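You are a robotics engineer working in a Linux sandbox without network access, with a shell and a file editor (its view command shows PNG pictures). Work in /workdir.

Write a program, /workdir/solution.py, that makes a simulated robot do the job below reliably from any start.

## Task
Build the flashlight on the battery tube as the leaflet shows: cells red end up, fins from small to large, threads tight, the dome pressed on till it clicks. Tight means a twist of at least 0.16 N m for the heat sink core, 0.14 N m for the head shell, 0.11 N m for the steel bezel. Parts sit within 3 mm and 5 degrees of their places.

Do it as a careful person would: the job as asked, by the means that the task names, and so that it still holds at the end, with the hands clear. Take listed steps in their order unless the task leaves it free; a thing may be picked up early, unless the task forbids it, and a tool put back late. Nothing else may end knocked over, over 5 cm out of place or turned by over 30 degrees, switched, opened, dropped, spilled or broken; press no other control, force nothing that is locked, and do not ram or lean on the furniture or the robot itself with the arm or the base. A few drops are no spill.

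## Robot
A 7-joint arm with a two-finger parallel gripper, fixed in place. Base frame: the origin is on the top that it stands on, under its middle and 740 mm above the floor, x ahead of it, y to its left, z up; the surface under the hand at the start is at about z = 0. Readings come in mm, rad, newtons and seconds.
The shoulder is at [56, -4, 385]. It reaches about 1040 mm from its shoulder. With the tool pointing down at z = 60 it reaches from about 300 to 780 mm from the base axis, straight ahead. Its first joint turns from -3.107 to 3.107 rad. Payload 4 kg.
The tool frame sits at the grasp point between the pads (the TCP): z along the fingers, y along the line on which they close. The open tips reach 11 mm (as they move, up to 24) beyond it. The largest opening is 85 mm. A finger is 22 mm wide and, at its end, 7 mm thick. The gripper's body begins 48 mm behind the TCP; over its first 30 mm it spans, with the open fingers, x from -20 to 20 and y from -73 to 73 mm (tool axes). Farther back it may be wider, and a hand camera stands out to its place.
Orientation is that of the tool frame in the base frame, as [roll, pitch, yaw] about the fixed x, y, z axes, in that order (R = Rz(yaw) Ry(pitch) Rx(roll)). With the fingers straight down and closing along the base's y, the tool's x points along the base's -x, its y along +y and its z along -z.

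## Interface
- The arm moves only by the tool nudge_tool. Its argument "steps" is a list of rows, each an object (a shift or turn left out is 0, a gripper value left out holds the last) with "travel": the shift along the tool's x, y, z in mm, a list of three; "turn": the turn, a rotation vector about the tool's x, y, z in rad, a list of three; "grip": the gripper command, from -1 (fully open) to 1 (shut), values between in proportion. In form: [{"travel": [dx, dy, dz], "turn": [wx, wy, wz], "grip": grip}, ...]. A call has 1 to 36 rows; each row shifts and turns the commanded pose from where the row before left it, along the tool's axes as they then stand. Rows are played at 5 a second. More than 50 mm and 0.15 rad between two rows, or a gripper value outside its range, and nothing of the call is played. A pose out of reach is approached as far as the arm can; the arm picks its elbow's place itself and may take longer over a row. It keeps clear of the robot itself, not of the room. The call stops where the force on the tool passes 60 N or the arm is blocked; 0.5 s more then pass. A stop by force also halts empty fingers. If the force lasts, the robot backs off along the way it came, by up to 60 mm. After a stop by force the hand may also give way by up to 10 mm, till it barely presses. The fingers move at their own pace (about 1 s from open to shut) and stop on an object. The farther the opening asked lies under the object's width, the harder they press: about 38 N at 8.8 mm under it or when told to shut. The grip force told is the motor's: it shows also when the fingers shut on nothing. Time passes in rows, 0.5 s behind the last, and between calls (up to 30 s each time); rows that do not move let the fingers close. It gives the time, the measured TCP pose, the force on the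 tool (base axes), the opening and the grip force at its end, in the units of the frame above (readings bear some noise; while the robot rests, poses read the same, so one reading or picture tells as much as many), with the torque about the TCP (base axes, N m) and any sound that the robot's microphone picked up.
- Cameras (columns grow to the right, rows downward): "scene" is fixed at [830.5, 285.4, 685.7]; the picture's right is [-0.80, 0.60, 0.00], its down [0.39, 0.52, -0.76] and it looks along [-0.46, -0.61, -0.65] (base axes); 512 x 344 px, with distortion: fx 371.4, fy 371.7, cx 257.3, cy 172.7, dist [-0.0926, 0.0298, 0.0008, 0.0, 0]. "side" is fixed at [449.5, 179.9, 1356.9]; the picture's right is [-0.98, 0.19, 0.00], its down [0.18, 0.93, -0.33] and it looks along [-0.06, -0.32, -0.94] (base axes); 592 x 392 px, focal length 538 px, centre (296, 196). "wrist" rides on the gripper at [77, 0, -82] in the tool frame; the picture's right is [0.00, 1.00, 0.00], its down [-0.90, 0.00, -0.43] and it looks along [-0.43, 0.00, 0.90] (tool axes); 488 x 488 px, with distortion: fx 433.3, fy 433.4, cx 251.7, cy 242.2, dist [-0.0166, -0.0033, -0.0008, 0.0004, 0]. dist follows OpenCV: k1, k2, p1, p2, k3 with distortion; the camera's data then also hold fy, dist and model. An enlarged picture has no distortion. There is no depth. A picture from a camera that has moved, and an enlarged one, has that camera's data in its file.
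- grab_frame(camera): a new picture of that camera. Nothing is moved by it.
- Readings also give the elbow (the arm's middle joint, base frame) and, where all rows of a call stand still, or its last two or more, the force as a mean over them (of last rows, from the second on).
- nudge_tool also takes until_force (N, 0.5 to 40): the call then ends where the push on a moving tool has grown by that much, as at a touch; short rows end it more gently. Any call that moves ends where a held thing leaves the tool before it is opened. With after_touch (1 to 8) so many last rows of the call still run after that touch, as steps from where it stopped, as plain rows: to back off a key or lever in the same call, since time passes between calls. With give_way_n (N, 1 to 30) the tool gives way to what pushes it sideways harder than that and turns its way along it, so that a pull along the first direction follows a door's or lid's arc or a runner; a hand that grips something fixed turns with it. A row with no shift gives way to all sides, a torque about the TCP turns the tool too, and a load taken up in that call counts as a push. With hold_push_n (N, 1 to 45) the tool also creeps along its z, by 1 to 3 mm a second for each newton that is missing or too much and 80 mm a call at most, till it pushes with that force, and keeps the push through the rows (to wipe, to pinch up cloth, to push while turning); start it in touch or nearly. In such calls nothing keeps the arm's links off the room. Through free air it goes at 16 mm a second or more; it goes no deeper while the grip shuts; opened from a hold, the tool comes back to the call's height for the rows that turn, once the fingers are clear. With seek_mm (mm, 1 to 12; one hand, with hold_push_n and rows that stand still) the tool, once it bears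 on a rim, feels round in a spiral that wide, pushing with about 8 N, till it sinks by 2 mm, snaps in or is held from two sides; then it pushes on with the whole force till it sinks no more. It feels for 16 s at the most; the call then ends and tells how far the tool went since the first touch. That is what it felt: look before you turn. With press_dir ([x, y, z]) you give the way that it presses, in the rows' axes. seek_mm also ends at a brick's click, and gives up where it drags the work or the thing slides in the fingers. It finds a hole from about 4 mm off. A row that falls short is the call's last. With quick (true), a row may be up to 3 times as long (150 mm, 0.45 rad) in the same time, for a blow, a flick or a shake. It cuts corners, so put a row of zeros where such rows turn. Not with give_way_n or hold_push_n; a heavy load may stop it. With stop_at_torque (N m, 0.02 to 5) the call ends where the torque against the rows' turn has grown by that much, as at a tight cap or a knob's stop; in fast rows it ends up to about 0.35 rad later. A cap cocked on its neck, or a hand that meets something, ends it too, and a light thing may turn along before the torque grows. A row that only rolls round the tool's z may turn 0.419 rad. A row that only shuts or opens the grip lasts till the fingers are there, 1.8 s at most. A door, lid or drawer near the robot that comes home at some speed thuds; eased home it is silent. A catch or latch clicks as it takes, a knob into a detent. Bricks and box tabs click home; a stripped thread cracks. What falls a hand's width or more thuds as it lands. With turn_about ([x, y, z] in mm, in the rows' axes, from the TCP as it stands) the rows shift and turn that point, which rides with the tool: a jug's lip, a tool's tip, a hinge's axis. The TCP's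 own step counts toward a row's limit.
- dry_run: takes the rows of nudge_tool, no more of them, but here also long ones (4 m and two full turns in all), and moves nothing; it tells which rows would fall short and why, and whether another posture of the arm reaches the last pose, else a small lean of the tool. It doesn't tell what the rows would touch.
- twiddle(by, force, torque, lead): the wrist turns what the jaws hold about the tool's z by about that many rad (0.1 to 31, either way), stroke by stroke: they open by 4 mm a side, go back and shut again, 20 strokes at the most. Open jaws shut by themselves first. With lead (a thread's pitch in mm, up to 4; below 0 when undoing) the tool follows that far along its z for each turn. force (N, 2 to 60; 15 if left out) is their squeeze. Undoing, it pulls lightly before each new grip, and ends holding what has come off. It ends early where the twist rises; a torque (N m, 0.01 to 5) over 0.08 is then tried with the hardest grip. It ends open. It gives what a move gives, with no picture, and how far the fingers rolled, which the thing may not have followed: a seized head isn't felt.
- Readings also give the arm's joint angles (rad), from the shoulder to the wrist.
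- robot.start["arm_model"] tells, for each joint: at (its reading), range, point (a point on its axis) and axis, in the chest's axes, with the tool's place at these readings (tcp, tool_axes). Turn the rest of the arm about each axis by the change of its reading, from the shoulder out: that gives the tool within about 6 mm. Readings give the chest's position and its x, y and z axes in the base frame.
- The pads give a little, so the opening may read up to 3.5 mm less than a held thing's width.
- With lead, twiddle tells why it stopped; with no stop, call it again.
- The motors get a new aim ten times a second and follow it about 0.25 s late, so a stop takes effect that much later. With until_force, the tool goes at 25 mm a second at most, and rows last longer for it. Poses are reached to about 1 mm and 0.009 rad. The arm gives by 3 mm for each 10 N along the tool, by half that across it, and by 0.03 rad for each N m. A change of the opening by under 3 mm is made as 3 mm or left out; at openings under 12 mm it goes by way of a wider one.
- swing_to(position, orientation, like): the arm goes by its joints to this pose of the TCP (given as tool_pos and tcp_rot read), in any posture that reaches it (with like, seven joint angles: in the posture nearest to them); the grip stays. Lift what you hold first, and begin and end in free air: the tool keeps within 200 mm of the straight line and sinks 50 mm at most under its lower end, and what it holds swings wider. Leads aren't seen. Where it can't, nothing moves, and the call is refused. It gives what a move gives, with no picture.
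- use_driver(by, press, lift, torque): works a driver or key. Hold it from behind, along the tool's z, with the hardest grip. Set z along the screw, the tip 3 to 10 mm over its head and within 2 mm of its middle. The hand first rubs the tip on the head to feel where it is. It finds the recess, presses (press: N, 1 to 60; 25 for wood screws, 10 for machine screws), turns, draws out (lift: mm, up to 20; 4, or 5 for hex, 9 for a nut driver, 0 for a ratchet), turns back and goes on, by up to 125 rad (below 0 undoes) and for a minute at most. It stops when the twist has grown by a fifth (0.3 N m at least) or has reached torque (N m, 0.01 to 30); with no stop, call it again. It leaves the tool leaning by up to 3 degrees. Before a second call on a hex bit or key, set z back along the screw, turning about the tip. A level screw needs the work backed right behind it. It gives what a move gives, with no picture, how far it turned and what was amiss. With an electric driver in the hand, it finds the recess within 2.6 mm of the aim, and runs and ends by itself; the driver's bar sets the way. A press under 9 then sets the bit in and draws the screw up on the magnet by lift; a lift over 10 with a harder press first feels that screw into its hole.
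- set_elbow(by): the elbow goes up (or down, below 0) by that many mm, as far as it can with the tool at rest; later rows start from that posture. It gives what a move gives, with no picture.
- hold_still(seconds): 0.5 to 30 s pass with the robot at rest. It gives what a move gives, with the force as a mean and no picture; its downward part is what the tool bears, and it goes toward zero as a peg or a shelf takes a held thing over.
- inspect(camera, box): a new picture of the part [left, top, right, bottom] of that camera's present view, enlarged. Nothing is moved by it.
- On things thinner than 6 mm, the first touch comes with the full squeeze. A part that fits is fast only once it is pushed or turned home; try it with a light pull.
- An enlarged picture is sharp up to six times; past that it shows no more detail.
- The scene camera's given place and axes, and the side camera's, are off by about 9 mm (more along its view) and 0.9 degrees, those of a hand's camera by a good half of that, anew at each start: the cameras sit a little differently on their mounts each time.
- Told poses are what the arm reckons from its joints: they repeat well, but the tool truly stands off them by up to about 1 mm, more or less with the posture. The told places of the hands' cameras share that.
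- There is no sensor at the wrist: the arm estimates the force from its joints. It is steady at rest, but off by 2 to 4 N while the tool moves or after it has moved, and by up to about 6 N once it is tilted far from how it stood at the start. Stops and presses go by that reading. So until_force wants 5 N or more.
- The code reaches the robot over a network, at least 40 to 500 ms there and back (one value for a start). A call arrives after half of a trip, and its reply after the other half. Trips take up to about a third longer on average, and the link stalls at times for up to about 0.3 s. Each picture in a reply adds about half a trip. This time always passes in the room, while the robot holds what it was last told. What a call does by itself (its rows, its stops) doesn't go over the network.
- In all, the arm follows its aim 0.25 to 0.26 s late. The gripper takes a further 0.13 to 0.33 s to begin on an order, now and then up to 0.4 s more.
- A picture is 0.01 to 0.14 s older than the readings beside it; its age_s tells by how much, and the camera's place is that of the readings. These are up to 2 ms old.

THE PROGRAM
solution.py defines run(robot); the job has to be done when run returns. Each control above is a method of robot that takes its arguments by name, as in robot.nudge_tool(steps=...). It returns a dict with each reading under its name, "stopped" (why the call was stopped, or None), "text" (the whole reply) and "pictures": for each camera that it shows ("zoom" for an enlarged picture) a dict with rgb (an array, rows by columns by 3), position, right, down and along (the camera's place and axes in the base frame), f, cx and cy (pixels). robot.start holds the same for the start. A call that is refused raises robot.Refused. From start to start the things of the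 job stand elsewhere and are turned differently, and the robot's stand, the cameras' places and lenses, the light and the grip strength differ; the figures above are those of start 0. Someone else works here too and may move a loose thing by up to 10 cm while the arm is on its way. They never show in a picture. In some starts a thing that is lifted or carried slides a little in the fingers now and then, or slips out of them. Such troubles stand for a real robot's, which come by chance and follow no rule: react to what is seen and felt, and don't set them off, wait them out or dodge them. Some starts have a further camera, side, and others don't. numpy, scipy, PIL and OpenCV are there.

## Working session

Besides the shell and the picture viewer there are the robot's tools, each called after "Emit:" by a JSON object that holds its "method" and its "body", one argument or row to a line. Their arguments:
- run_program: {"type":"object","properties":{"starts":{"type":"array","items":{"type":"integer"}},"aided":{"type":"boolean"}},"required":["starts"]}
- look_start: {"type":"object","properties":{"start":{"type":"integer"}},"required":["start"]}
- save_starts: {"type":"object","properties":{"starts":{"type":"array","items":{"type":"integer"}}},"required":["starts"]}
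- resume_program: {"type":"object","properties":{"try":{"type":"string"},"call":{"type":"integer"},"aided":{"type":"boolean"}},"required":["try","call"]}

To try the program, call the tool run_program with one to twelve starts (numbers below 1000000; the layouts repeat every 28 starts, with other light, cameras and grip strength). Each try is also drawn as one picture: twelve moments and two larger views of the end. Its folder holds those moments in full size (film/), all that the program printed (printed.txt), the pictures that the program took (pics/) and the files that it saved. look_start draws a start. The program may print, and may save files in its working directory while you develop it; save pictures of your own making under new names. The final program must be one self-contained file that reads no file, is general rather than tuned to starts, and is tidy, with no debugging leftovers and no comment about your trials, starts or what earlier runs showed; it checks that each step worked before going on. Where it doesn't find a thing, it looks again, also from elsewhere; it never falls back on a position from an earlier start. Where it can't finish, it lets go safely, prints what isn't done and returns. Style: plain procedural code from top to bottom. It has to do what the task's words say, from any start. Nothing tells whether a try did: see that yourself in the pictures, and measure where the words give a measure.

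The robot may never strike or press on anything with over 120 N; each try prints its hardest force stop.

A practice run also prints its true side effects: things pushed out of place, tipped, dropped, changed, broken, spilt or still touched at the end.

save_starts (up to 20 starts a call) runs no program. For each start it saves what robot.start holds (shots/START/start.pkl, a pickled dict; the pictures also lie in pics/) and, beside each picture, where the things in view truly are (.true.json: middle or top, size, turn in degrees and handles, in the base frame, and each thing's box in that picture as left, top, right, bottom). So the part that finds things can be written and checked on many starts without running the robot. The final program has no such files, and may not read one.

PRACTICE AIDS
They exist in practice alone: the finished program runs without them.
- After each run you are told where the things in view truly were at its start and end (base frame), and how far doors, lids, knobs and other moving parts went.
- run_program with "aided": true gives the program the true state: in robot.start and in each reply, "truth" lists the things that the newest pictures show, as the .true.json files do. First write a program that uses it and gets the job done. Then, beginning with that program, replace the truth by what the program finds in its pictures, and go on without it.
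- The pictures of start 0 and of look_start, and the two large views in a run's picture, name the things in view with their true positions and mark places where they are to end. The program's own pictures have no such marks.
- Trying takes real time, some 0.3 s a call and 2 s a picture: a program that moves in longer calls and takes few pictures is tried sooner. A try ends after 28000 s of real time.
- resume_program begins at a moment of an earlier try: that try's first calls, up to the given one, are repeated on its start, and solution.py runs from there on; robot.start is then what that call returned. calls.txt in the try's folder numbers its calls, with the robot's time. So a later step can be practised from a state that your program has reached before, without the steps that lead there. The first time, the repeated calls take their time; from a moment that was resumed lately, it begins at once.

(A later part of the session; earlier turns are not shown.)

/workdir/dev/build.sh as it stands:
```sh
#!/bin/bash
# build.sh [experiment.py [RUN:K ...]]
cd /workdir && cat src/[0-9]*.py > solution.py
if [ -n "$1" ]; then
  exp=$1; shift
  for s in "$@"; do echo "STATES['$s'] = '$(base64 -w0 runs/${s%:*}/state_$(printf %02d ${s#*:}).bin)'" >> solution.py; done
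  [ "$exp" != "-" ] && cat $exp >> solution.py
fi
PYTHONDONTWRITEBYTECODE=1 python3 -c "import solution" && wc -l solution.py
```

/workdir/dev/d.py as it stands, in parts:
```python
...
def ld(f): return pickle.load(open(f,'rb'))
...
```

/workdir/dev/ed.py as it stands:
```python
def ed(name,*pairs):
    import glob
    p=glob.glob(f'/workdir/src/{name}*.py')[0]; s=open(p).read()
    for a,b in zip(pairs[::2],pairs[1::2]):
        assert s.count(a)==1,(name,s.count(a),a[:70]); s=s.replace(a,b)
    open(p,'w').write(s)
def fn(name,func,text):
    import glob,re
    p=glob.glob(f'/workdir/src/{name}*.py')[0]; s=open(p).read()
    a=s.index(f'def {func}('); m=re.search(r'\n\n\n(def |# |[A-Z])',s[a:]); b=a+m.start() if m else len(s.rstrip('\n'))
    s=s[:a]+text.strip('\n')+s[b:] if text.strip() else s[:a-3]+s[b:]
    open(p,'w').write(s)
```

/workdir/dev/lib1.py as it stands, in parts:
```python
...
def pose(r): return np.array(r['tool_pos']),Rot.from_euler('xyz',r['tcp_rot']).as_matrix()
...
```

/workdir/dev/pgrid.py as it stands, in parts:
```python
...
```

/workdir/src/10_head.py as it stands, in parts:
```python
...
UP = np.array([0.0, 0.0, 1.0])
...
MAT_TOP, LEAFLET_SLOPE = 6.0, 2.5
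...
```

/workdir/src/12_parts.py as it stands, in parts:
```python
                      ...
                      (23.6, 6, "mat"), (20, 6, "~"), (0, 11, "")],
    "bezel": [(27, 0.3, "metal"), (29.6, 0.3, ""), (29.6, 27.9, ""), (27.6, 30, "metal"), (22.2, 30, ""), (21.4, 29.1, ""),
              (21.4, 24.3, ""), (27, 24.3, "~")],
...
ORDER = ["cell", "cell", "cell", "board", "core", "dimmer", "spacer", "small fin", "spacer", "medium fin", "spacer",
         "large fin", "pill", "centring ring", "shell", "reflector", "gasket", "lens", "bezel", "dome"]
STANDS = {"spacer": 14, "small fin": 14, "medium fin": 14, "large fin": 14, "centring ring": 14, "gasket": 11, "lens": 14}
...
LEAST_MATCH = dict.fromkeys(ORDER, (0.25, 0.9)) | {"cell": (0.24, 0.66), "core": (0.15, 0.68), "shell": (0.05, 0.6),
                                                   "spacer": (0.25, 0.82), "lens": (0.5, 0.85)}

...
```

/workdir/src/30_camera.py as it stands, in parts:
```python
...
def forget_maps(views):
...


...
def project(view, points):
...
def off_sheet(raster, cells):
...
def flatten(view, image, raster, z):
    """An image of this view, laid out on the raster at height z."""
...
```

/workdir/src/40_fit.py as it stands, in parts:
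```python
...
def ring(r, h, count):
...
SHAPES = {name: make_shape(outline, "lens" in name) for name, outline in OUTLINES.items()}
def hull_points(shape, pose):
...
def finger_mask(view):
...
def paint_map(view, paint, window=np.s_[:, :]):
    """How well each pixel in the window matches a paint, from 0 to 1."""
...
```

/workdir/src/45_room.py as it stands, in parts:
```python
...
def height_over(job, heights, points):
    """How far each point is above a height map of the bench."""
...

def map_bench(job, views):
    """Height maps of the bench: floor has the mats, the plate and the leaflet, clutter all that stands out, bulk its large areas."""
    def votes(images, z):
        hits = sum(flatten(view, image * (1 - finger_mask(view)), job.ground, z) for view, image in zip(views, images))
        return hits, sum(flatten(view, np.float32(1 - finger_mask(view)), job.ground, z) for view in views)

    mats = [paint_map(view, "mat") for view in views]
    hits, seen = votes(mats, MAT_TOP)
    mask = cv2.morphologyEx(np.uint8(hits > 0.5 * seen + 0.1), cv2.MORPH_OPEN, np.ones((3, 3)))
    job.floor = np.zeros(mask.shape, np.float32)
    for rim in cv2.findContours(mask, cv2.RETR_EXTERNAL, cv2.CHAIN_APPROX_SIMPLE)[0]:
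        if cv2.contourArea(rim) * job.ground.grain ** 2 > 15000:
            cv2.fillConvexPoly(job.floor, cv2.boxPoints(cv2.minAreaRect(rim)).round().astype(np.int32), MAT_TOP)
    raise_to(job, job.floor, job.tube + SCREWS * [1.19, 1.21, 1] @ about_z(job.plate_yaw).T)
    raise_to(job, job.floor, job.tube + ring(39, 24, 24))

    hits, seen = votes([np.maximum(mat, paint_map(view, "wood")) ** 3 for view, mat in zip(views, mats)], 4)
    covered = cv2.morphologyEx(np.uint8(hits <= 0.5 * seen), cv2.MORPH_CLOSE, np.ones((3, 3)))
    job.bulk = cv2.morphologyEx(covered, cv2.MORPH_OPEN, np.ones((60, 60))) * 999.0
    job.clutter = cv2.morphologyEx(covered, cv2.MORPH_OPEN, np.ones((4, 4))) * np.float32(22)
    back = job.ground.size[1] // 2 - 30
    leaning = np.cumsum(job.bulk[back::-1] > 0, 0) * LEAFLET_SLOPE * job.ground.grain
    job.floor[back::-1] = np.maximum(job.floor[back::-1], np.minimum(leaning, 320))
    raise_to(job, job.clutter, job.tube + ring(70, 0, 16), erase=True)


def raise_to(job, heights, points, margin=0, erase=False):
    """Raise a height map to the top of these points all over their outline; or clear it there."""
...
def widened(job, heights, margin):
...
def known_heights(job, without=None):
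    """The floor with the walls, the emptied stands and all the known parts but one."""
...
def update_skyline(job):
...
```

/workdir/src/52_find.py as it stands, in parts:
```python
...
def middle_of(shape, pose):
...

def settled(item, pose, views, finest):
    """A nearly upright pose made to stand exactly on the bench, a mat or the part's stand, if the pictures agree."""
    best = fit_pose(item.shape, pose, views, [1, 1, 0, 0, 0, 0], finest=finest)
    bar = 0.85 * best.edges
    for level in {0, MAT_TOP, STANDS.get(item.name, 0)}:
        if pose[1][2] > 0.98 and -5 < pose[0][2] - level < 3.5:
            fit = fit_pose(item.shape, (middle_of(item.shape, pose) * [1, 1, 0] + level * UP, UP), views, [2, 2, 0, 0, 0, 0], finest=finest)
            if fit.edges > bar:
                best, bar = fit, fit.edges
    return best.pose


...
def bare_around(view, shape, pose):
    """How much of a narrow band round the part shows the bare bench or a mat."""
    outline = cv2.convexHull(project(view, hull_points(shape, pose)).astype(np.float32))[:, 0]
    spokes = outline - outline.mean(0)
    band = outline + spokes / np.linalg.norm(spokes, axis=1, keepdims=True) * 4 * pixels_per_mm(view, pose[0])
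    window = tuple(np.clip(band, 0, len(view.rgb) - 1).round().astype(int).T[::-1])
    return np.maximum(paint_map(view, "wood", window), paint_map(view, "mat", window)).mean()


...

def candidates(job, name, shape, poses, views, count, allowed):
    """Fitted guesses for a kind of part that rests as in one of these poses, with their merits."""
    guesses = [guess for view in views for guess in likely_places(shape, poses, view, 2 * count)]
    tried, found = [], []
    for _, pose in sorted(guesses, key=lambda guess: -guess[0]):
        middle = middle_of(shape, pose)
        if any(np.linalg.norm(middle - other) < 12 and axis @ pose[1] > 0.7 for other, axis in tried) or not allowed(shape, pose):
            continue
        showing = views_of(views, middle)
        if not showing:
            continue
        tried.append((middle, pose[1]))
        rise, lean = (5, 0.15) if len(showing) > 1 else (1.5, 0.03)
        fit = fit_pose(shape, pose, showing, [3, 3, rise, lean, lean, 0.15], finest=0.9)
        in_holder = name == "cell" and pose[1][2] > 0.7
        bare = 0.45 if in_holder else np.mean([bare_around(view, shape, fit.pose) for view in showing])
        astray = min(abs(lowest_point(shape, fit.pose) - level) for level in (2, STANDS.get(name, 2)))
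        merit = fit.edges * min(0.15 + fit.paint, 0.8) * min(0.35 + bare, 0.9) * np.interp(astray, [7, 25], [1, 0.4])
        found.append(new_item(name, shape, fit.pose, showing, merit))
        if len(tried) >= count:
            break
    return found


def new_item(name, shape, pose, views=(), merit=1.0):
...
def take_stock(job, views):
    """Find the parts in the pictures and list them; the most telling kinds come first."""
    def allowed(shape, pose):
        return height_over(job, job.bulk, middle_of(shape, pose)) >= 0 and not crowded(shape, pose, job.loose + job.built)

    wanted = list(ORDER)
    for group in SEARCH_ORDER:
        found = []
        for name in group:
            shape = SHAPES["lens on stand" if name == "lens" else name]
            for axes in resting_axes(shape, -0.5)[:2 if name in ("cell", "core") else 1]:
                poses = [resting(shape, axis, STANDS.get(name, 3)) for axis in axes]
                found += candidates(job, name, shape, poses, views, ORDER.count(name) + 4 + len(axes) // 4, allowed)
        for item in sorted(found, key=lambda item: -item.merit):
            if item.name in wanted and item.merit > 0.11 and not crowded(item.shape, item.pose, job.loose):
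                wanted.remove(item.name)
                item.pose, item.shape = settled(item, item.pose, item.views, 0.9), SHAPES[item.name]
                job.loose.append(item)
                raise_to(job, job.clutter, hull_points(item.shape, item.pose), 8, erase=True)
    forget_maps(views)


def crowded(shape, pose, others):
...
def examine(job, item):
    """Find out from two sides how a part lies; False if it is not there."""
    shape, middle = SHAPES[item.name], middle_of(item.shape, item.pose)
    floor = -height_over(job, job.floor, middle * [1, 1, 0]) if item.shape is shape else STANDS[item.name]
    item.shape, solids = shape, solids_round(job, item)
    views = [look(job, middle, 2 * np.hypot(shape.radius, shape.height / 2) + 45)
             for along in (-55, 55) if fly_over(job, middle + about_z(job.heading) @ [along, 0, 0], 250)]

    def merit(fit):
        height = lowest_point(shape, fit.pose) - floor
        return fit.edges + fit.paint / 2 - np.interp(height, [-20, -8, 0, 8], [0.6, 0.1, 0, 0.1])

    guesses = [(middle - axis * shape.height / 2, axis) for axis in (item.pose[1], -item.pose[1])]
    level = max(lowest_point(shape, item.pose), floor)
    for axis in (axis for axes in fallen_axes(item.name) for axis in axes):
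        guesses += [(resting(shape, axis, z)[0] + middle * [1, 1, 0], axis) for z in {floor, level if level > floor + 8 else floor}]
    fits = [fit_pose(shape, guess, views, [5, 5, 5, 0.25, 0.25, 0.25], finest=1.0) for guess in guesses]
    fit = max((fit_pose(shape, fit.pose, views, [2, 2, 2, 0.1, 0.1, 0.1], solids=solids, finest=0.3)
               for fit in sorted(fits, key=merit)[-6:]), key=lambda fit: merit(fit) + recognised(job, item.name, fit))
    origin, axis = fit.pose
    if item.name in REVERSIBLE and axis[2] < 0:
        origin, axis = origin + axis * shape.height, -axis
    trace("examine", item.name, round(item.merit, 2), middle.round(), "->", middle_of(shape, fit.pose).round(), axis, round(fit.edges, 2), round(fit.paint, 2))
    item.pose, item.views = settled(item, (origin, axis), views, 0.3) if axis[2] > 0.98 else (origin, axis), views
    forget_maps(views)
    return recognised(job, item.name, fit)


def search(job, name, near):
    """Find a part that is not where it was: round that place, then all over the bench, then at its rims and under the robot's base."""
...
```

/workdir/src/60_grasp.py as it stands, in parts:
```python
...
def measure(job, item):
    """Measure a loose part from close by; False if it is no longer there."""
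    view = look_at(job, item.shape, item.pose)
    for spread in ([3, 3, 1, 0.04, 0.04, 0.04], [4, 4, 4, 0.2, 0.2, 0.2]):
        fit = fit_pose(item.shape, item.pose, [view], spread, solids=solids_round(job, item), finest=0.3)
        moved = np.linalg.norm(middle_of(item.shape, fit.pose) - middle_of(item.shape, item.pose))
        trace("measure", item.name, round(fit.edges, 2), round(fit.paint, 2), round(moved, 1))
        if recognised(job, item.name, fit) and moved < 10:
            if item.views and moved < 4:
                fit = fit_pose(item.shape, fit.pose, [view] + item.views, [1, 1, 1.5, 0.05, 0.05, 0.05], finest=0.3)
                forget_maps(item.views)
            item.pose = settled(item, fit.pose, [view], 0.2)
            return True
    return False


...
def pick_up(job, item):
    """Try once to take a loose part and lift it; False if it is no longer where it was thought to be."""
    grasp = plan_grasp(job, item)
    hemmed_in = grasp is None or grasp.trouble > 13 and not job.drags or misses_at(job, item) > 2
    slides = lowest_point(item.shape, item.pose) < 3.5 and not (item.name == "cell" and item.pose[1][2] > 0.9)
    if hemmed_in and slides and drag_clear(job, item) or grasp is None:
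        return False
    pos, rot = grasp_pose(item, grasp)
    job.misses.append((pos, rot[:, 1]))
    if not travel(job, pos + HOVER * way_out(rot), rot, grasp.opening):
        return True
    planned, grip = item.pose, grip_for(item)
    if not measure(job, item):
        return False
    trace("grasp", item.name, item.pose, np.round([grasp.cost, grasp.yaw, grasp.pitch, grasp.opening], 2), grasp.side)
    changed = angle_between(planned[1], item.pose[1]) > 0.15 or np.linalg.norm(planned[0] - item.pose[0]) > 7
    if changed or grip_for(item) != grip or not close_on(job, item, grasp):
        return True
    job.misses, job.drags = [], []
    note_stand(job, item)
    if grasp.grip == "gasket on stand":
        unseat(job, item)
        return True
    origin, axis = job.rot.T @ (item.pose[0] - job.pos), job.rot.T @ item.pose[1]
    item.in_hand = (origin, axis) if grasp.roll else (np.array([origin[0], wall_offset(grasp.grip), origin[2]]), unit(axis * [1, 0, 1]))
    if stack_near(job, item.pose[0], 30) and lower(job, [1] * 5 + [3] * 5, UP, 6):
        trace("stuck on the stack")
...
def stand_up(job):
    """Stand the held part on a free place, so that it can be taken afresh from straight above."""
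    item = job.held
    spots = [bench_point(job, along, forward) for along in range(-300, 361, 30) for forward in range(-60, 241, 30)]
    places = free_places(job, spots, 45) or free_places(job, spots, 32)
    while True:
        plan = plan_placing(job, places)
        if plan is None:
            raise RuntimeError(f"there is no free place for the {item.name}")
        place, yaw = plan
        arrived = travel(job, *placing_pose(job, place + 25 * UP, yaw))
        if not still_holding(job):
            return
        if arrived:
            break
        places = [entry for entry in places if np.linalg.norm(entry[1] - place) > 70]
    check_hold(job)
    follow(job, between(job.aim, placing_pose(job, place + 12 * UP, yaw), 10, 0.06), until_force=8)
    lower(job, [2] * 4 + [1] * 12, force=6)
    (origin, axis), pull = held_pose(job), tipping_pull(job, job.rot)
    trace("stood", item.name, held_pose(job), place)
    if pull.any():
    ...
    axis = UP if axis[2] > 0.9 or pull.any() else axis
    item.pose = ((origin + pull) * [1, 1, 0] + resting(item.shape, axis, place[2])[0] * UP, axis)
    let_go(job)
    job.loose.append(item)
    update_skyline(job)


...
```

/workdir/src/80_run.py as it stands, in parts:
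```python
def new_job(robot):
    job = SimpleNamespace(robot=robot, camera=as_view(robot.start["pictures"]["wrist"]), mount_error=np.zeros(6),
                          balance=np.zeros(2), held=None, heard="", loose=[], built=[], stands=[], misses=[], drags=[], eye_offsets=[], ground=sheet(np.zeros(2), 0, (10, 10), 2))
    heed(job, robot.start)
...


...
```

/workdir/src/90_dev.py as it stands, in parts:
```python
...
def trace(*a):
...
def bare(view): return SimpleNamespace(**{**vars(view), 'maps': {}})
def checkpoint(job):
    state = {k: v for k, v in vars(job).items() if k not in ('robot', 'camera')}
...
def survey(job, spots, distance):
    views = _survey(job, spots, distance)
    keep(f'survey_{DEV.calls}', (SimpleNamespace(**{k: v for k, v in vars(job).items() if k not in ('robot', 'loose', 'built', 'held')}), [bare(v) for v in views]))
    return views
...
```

View /workdir/dev/a.png

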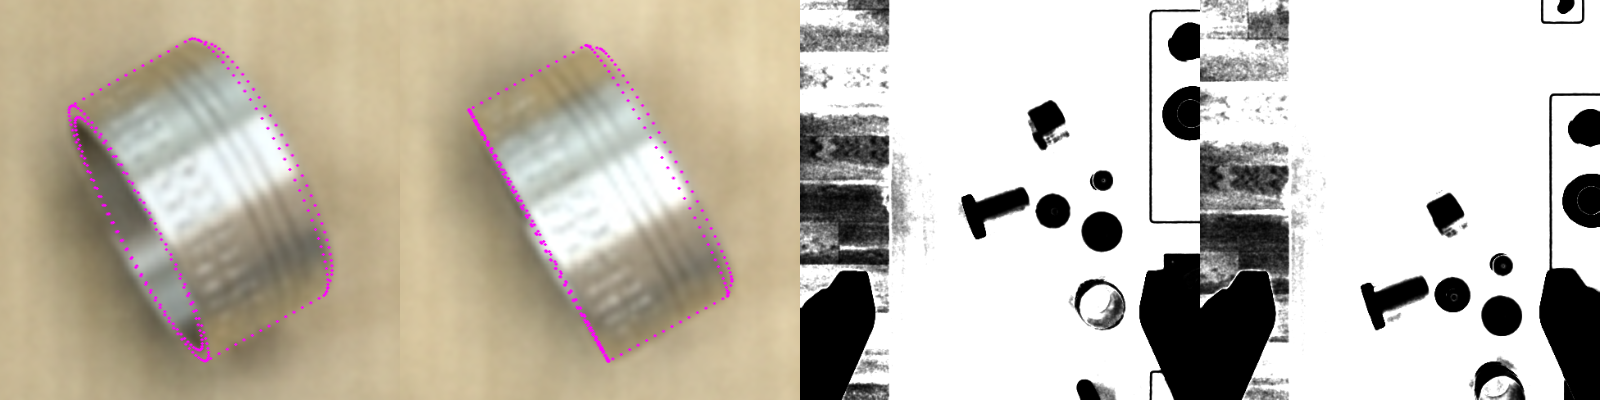

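```bash
cd /workdir; cat > dev/e1.py <<'E'
from ed import *
ed('45','''def map_bench(job, views):
    """Height maps of the bench: floor has the mats, the plate and the leaflet, clutter all that stands out, bulk its large areas."""
    def votes(images, z):
        hits = sum(flatten(view, image * (1 - finger_mask(view)), job.ground, z) for view, image in zip(views, images))
        return hits, sum(flatten(view, np.float32(1 - finger_mask(view)), job.ground, z) for view in views)

    mats = [paint_map(view, "mat") for view in views]
    hits, seen = votes(mats, MAT_TOP)
''','''def votes(job, views, images, z):
    """All over the bench at height z: the sum of the views' images, and how many of the views see the place."""
    hits = sum(flatten(view, image * (1 - finger_mask(view)), job.ground, z) for view, image in zip(views, images))
    return hits, sum(flatten(view, np.float32(1 - finger_mask(view)), job.ground, z) for view in views)


def bareness(view, window=np.s_[:, :]):
    return np.maximum(paint_map(view, "wood", window), paint_map(view, "mat", window))


def floor_under(job, points):
    return points[..., 2] - height_over(job, job.floor, points)


def map_bench(job, views):
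    """Height maps of the bench: floor has the mats, the plate and the leaflet, clutter all that stands out, bulk its large areas."""
    hits, seen = votes(job, views, [paint_map(view, "mat") for view in views], MAT_TOP)
''','''votes([np.maximum(mat, paint_map(view, "wood")) ** 3 for view, mat in zip(views, mats)], 4)''','''votes(job, views, [bareness(view) ** 3 for view in views], 4)''')
ed('52','''def settled(item, pose, views, finest):''','''def settled(job, item, pose, views, finest):''',
'''    bar = 0.85 * best.edges
    for level in {0, MAT_TOP, STANDS.get(item.name, 0)}:''','''    bar, floors = 0.85 * best.edges, floor_under(job, pose[0] + ring(item.shape.radius + 8, 0, 16)).round()
    for level in {0 if floors.min() == 0 else MAT_TOP, MAT_TOP if floors.max() else 0, STANDS.get(item.name, -99)}:''',
'''    window = tuple(np.clip(band, 0, len(view.rgb) - 1).round().astype(int).T[::-1])
    return np.maximum(paint_map(view, "wood", window), paint_map(view, "mat", window)).mean()''',
'''    return bareness(view, tuple(np.clip(band, 0, len(view.rgb) - 1).round().astype(int).T[::-1])).mean()''',
'settled(item, item.pose, item.views, 0.9)','settled(job, item, item.pose, item.views, 0.9)',
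'settled(item, (origin, axis), views, 0.3)','settled(job, item, (origin, axis), views, 0.3)',
'''    floor = -height_over(job, job.floor, middle * [1, 1, 0]) if''','''    floor = floor_under(job, middle) if''',
'''    forget_maps(views)
    return sorted(found, key=lambda item: -item.merit)
''','''    found += newcomers(job, name, views)
    forget_maps(views)
    for item in found:
        middle = middle_of(item.shape, item.pose)
        cluttered = height_over(job, job.clutter, middle * [1, 1, 0] + ring(item.shape.radius - 2, 1, 16)) < 0
        leads = sum(np.linalg.norm(middle - lead) < 25 for lead in job.leads)
        item.merit *= 0.5 ** leads * (1 - 0.6 * cluttered.mean() * (name not in job.unseen))
    return sorted(found, key=lambda item: -item.merit)


def newcomers(job, name, views):
    """Guesses at the places that were bare and now show something unknown."""
    shape, images = SHAPES[name], [1 - bareness(view) ** 3 for view in views]
    for view, image in zip(views, images):
        for item in job.loose + job.built:
            cv2.fillConvexPoly(image, cv2.convexHull(project(view, hull_points(item.shape, item.pose)).round().astype(np.int32)), 0)
    hits, seen = votes(job, views, images, 10)
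    bare = widened(job, np.maximum(known_heights(job), job.clutter), 6) <= MAT_TOP
    fresh = cv2.morphologyEx(np.uint8(bare & (hits > 0.6 * seen + 0.1)), cv2.MORPH_OPEN, np.ones((3, 3)))
    _, _, stats, cells = cv2.connectedComponentsWithStats(cv2.morphologyEx(fresh, cv2.MORPH_CLOSE, np.ones((7, 7))))
    shares = stats[:, cv2.CC_STAT_AREA] * job.ground.grain ** 2 / (2 * shape.radius * max(shape.height, shape.radius))
    spots = [(share, np.append(off_sheet(job.ground, cell), 0)) for share, cell in zip(shares, cells) if 0.2 < share < 3]
    return [new_item(name, shape, (spot + floor_under(job, spot) * UP, UP), merit=min(0.1 + 0.4 * share, 0.3)) for share, spot in spots]
''',
'''                    job.loose.append(item)
                    update_skyline(job)
                    return''','''                    job.loose.append(item)
                    job.leads.append(middle_of(item.shape, item.pose))
                    update_skyline(job)
                    return''',
'''                raise_to(job, job.clutter, hull_points(item.shape, item.pose), 8, erase=True)
    forget_maps(views)''','''                raise_to(job, job.clutter, hull_points(item.shape, item.pose), 8, erase=True)
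    job.unseen = wanted
    forget_maps(views)''')
ed('60','settled(item, fit.pose, [view], 0.2)','settled(job, item, fit.pose, [view], 0.2)',
'''    job.misses, job.drags = [], []''','''    job.misses, job.drags, job.leads = [], [], []''',
'''item.pose = ((origin + pull) * [1, 1, 0]''','''item.pose = ((origin + 0.55 * pull) * [1, 1, 0]''')
ed('80','misses=[], drags=[], eye_offsets=[], ground','misses=[], drags=[], leads=[],\n                          eye_offsets=[], ground')
ed('12','''(27, 0.3, "metal"), (29.6, 0.3, ""), (29.6, 27.9, "")''','''(27, 0.3, "metal"), (29.6, 0.3, ""), (29.6, 27.9, "")''',
'''"spacer": (0.25, 0.82), "lens": (0.5, 0.85)}''','''"spacer": (0.25, 0.82), "lens": (0.5, 0.85), "bezel": (0.15, 0.68)}''')
ed('90',"if k not in ('robot', 'loose', 'built', 'held')})","if k not in ('robot', 'loose', 'built', 'held')}, loose=[lean(i) for i in job.loose], built=[lean(i) for i in job.built])",
"def checkpoint(job):","def lean(i): return SimpleNamespace(name=i.name, pose=i.pose, shape=SimpleNamespace(corners=i.shape.corners, radius=i.shape.radius, height=i.shape.height))\ndef checkpoint(job):")
E
dev/py dev/e1.py; dev/build.sh; cat > dev/v.py <<'E'
from d import *
import zlib,re
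for run in sys.argv[1:]:
  S_=[]
  for f in sorted(glob.glob(f'runs/{run}/state_*.bin')):
    t,c,st=pickle.loads(zlib.decompress(open(f,'rb').read())); S_.append((c,st))
  for f in sorted(glob.glob(f'runs/{run}/survey_*.pkl'),key=lambda f:int(f.split('_')[-1][:-4]))[1:]:
    n=int(f.split('_')[-1][:-4]); job,V=ld(f)
    prev=[s for c,s in S_ if c<=n]
    if not prev or not V: continue
    st=prev[-1]; name=ORDER[len(st['built'])-1]
    job.loose=[i for i in st['loose']]; job.built=st['built']; job.held=None
    for i in job.loose+job.built:
        if isinstance(i.shape,str): i.shape=SHAPES[i.shape]
    job.loose=[i for i in job.loose if i.name!=name]
    if not hasattr(job,'stack'): job.stack=job.walls*0
    for v in V: v.maps={}
    ex=[l for l in open(f'runs/{run}/trace.txt') if 'examine' in l and n<int(l[1:].split()[0])<n+25]
    print(run,n,len(V),name,[(round(float(i.merit),2),i.pose[0][:2].round().tolist()) for i in newcomers(job,name,V)][:6],'|',[re.search(r'-> (\[.*?\]).*\] (.*)',l).groups() for l in ex[:1]])
E
dev/py dev/v.py 040_start21 040_start25 040_start27 040_start0 | cut -c1-260 | head -70
```

```text
1908 solution.py
040_start21 197 2 core [(0.3, [404.0, -438.0]), (0.3, [476.0, -308.0])] | [('[ 471. -310. 22.]', '0.64 0.7')]
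040_start21 304 2 spacer [(0.3, [403.0, -436.0]), (0.18, [397.0, -405.0]), (0.3, [701.0, -332.0]), (0.3, [700.0, -249.0])] | [('[ 663. -412. 13.]', '0.83 0.77')]
040_start21 410 2 spacer [] | [('[ 502. -268. 9.]', '0.86 0.78')]
040_start21 479 2 pill [(0.19, [395.0, -407.0]), (0.3, [425.0, -111.0])] | [('[ 426. -110. 8.]', '0.91 0.96')]
040_start21 570 2 reflector [(0.3, [408.0, -438.0]), (0.3, [264.0, -221.0])] | [('[ 269. -223. 25.]', '0.78 0.78')]
040_start21 672 2 gasket [(0.3, [406.0, -437.0]), (0.3, [313.0, -252.0])] | [('[ 313. -252. 9.]', '0.85 1.0')]
040_start21 711 2 gasket [(0.3, [407.0, -437.0]), (0.3, [306.0, -252.0])] | [('[ 307. -252. 10.]', '0.84 0.99')]
040_start21 760 2 gasket [(0.3, [408.0, -437.0]), (0.3, [312.0, -254.0])] | [('[ 312. -254. 10.]', '0.86 0.99')]
040_start25 156 2 board [(0.26, [645.0, -215.0])] | [('[ 627. -224. 29.]', '0.81 0.71')]
040_start25 202 2 core [(0.3, [670.0, 19.0])] | [('[666. 14. 23.]', '0.62 0.49')]
040_start25 289 2 dimmer [(0.3, [474.0, -210.0])] | [('[ 461. -209. 10.]', '0.81 0.71')]
040_start25 381 2 small fin [(0.3, [483.0, -135.0])] | [('[ 486. -144. 10.]', '0.83 0.94')]
040_start25 445 2 spacer [(0.3, [703.0, -316.0])] | [('[ 552. -236. 9.]', '0.83 0.74')]
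040_start25 517 2 spacer [] | [('[ 421. -250. 2.]', '0.85 0.56')]
040_start25 608 2 pill [] | [('[ 589. -372. 50.]', '0.32 0.47')]
040_start25 652 2 pill [(0.3, [537.0, -186.0])] | [('[ 536. -185. 15.]', '0.8 0.76')]
040_start25 687 2 pill [(0.3, [543.0, -173.0])] | []
040_start25 717 10 pill [(0.3, [543.0, -175.0]), (0.28, [144.0, 177.0])] | [('[ 542. -176. 19.]', '0.65 0.61')]
040_start25 737 2 pill [(0.3, [544.0, -174.0])] | [('[ 883. -126. 5.]', '0.51 0.33')]
040_start25 772 10 pill [(0.3, [543.0, -175.0])] | [('[ 922. -124. 6.]', '0.51 0.32')]
040_start25 818 4 pill [] | [('[ 189. -160. 19.]', '0.22 0.44')]
040_start25 842 6 pill [(0.3, [538.0, -174.0])] | [('[ 700. -145. 11.]', '0.25 0.5')]
040_start25 882 10 pill [(0.3, [543.0, -174.0])] | [('[ 282. -398. 33.]', '0.29 0.44')]
040_start27 230 2 board [(0.3, [446.0, -450.0]), (0.3, [398.0, -446.0]), (0.3, [350.0, -442.0]), (0.3, [471.0, -187.0])] | [('[ 471. -186. 7.]', '0.91 0.73')]
040_start27 278 2 core [(0.3, [678.0, -306.0])] | [('[ 675. -309. 29.]', '0.65 0.84')]
040_start27 403 2 small fin [(0.26, [446.0, -450.0]), (0.26, [398.0, -446.0]), (0.25, [350.0, -442.0]), (0.3, [470.0, -219.0])] | [('[ 463. -222. 9.]', '0.89 0.89')]
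040_start27 438 2 spacer [(0.3, [698.0, -416.0]), (0.3, [700.0, -332.0])] | [('[ 709. -327. 15.]', '0.87 0.89')]
040_start27 479 2 medium fin [(0.23, [446.0, -450.0]), (0.23, [398.0, -446.0]), (0.22, [350.0, -442.0]), (0.24, [567.0, -410.0]), (0.3, [571.0, -374.0])] | [('[ 569. -391. 10.]', '0.81 0.56')]
040_start27 552 2 large fin [(0.2, [446.0, -450.0]), (0.2, [398.0, -446.0]), (0.2, [350.0, -442.0]), (0.3, [699.0, -333.0]), (0.3, [487.0, -288.0])] | [('[ 400. -275. 144.]', '0.41 0.34')]
040_start27 584 10 large fin [(0.2, [446.0, -450.0]), (0.2, [398.0, -446.0]), (0.2, [350.0, -442.0]), (0.3, [698.0, -332.0]), (0.3, [482.0, -278.0])] | [('[ 473. -278. 12.]', '0.8 0.35')]
040_start27 628 4 large fin [] | [('[ 986. -404. 25.]', '0.34 1.0')]
040_start27 645 6 large fin [(0.3, [485.0, -273.0])] | [('[ 986. -404. 25.]', '0.34 1.0')]
040_start27 688 10 large fin [(0.2, [446.0, -450.0]), (0.2, [398.0, -446.0]), (0.2, [350.0, -442.0]), (0.3, [698.0, -332.0]), (0.3, [482.0, -276.0])] | [('[1008. -429. 10.]', '0.15 0.94')]
040_start0 175 2 board [(0.3, [358.0, -416.0]), (0.3, [407.0, -414.0]), (0.3, [487.0, -257.0])] | [('[ 346. -273. 100.]', '0.52 0.05')]
040_start0 208 10 board [(0.3, [358.0, -416.0]), (0.3, [407.0, -414.0]), (0.24, [481.0, -256.0]), (0.23, [134.0, 80.0])] | [('[ 476. -250. 28.]', '0.71 0.76')]
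040_start0 282 2 core [(0.3, [497.0, -207.0])] | [('[ 501. -203. 27.]', '0.65 0.68')]
040_start0 332 2 core [(0.3, [547.0, -93.0])] | [('[546. -93. 36.]', '0.81 0.42')]
040_start0 550 2 medium fin [(0.22, [358.0, -416.0]), (0.23, [407.0, -414.0]), (0.3, [508.0, -392.0])] | [('[ 506. -391. 9.]', '0.74 0.65')]
040_start0 655 2 centring ring [(0.21, [260.0, -241.0])] | [('[ 266. -240. 7.]', '0.75 0.87')]
040_start0 692 2 centring ring [(0.3, [262.0, -238.0])] | [('[ 266. -240. 7.]', '0.82 0.88')]
040_start0 711 2 centring ring [(0.3, [262.0, -240.0])] | [('[ 265. -240. 7.]', '0.85 0.93')]
040_start0 734 2 centring ring [(0.3, [264.0, -240.0])] | [('[ 265. -239. 6.]', '0.87 0.93')]
040_start0 755 2 centring ring [(0.3, [262.0, -237.0])] | [('[ 265. -240. 4.]', '0.67 0.85')]
040_start0 782 2 centring ring [(0.3, [263.0, -241.0])] | [('[ 265. -240. 7.]', '0.87 0.93')]
040_start0 801 2 centring ring [(0.3, [264.0, -240.0])] | [('[ 265. -240. 6.]', '0.84 0.95')]
040_start0 823 2 centring ring [(0.3, [262.0, -237.0])] | [('[ 265. -240. 6.]', '0.84 0.91')]
040_start0 846 2 centring ring [(0.3, [264.0, -239.0])] | [('[ 265. -240. 6.]', '0.84 0.95')]
040_start0 867 2 centring ring [(0.3, [264.0, -239.0])] | [('[ 265. -240. 6.]', '0.85 0.93')]
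040_start0 891 2 centring ring [(0.3, [265.0, -238.0])] | [('[ 265. -240. 7.]', '0.85 0.93')]
040_start0 912 2 centring ring [(0.3, [263.0, -239.0])] | [('[ 265. -240. 7.]', '0.79 0.92')]
040_start0 950 2 centring ring [(0.3, [265.0, -238.0])] | [('[ 266. -240. 7.]', '0.72 0.64')]
```

```bash
cd /workdir; cat > dev/e1.py <<'E'
from ed import *
ed('52','''                raise_to(job, job.clutter, hull_points(item.shape, item.pose), 8, erase=True)
''','''                if not in_holder(item.name, item.pose):
                    raise_to(job, job.clutter, hull_points(item.shape, item.pose), 8, erase=True)
''','''        in_holder = name == "cell" and pose[1][2] > 0.7
        bare = 0.45 if in_holder else''','''        bare = 0.45 if in_holder(name, pose) else''',
'''def candidates(job''','''def in_holder(name, pose):
    """An upright cell may stand in a holder."""
    return name == "cell" and abs(pose[1][2]) > 0.7


def candidates(job''')
ed('60','''not (item.name == "cell" and item.pose[1][2] > 0.9)''','''not in_holder(item.name, item.pose)''')
E
dev/py dev/e1.py; dev/build.sh
```

```text
1913 solution.py
```

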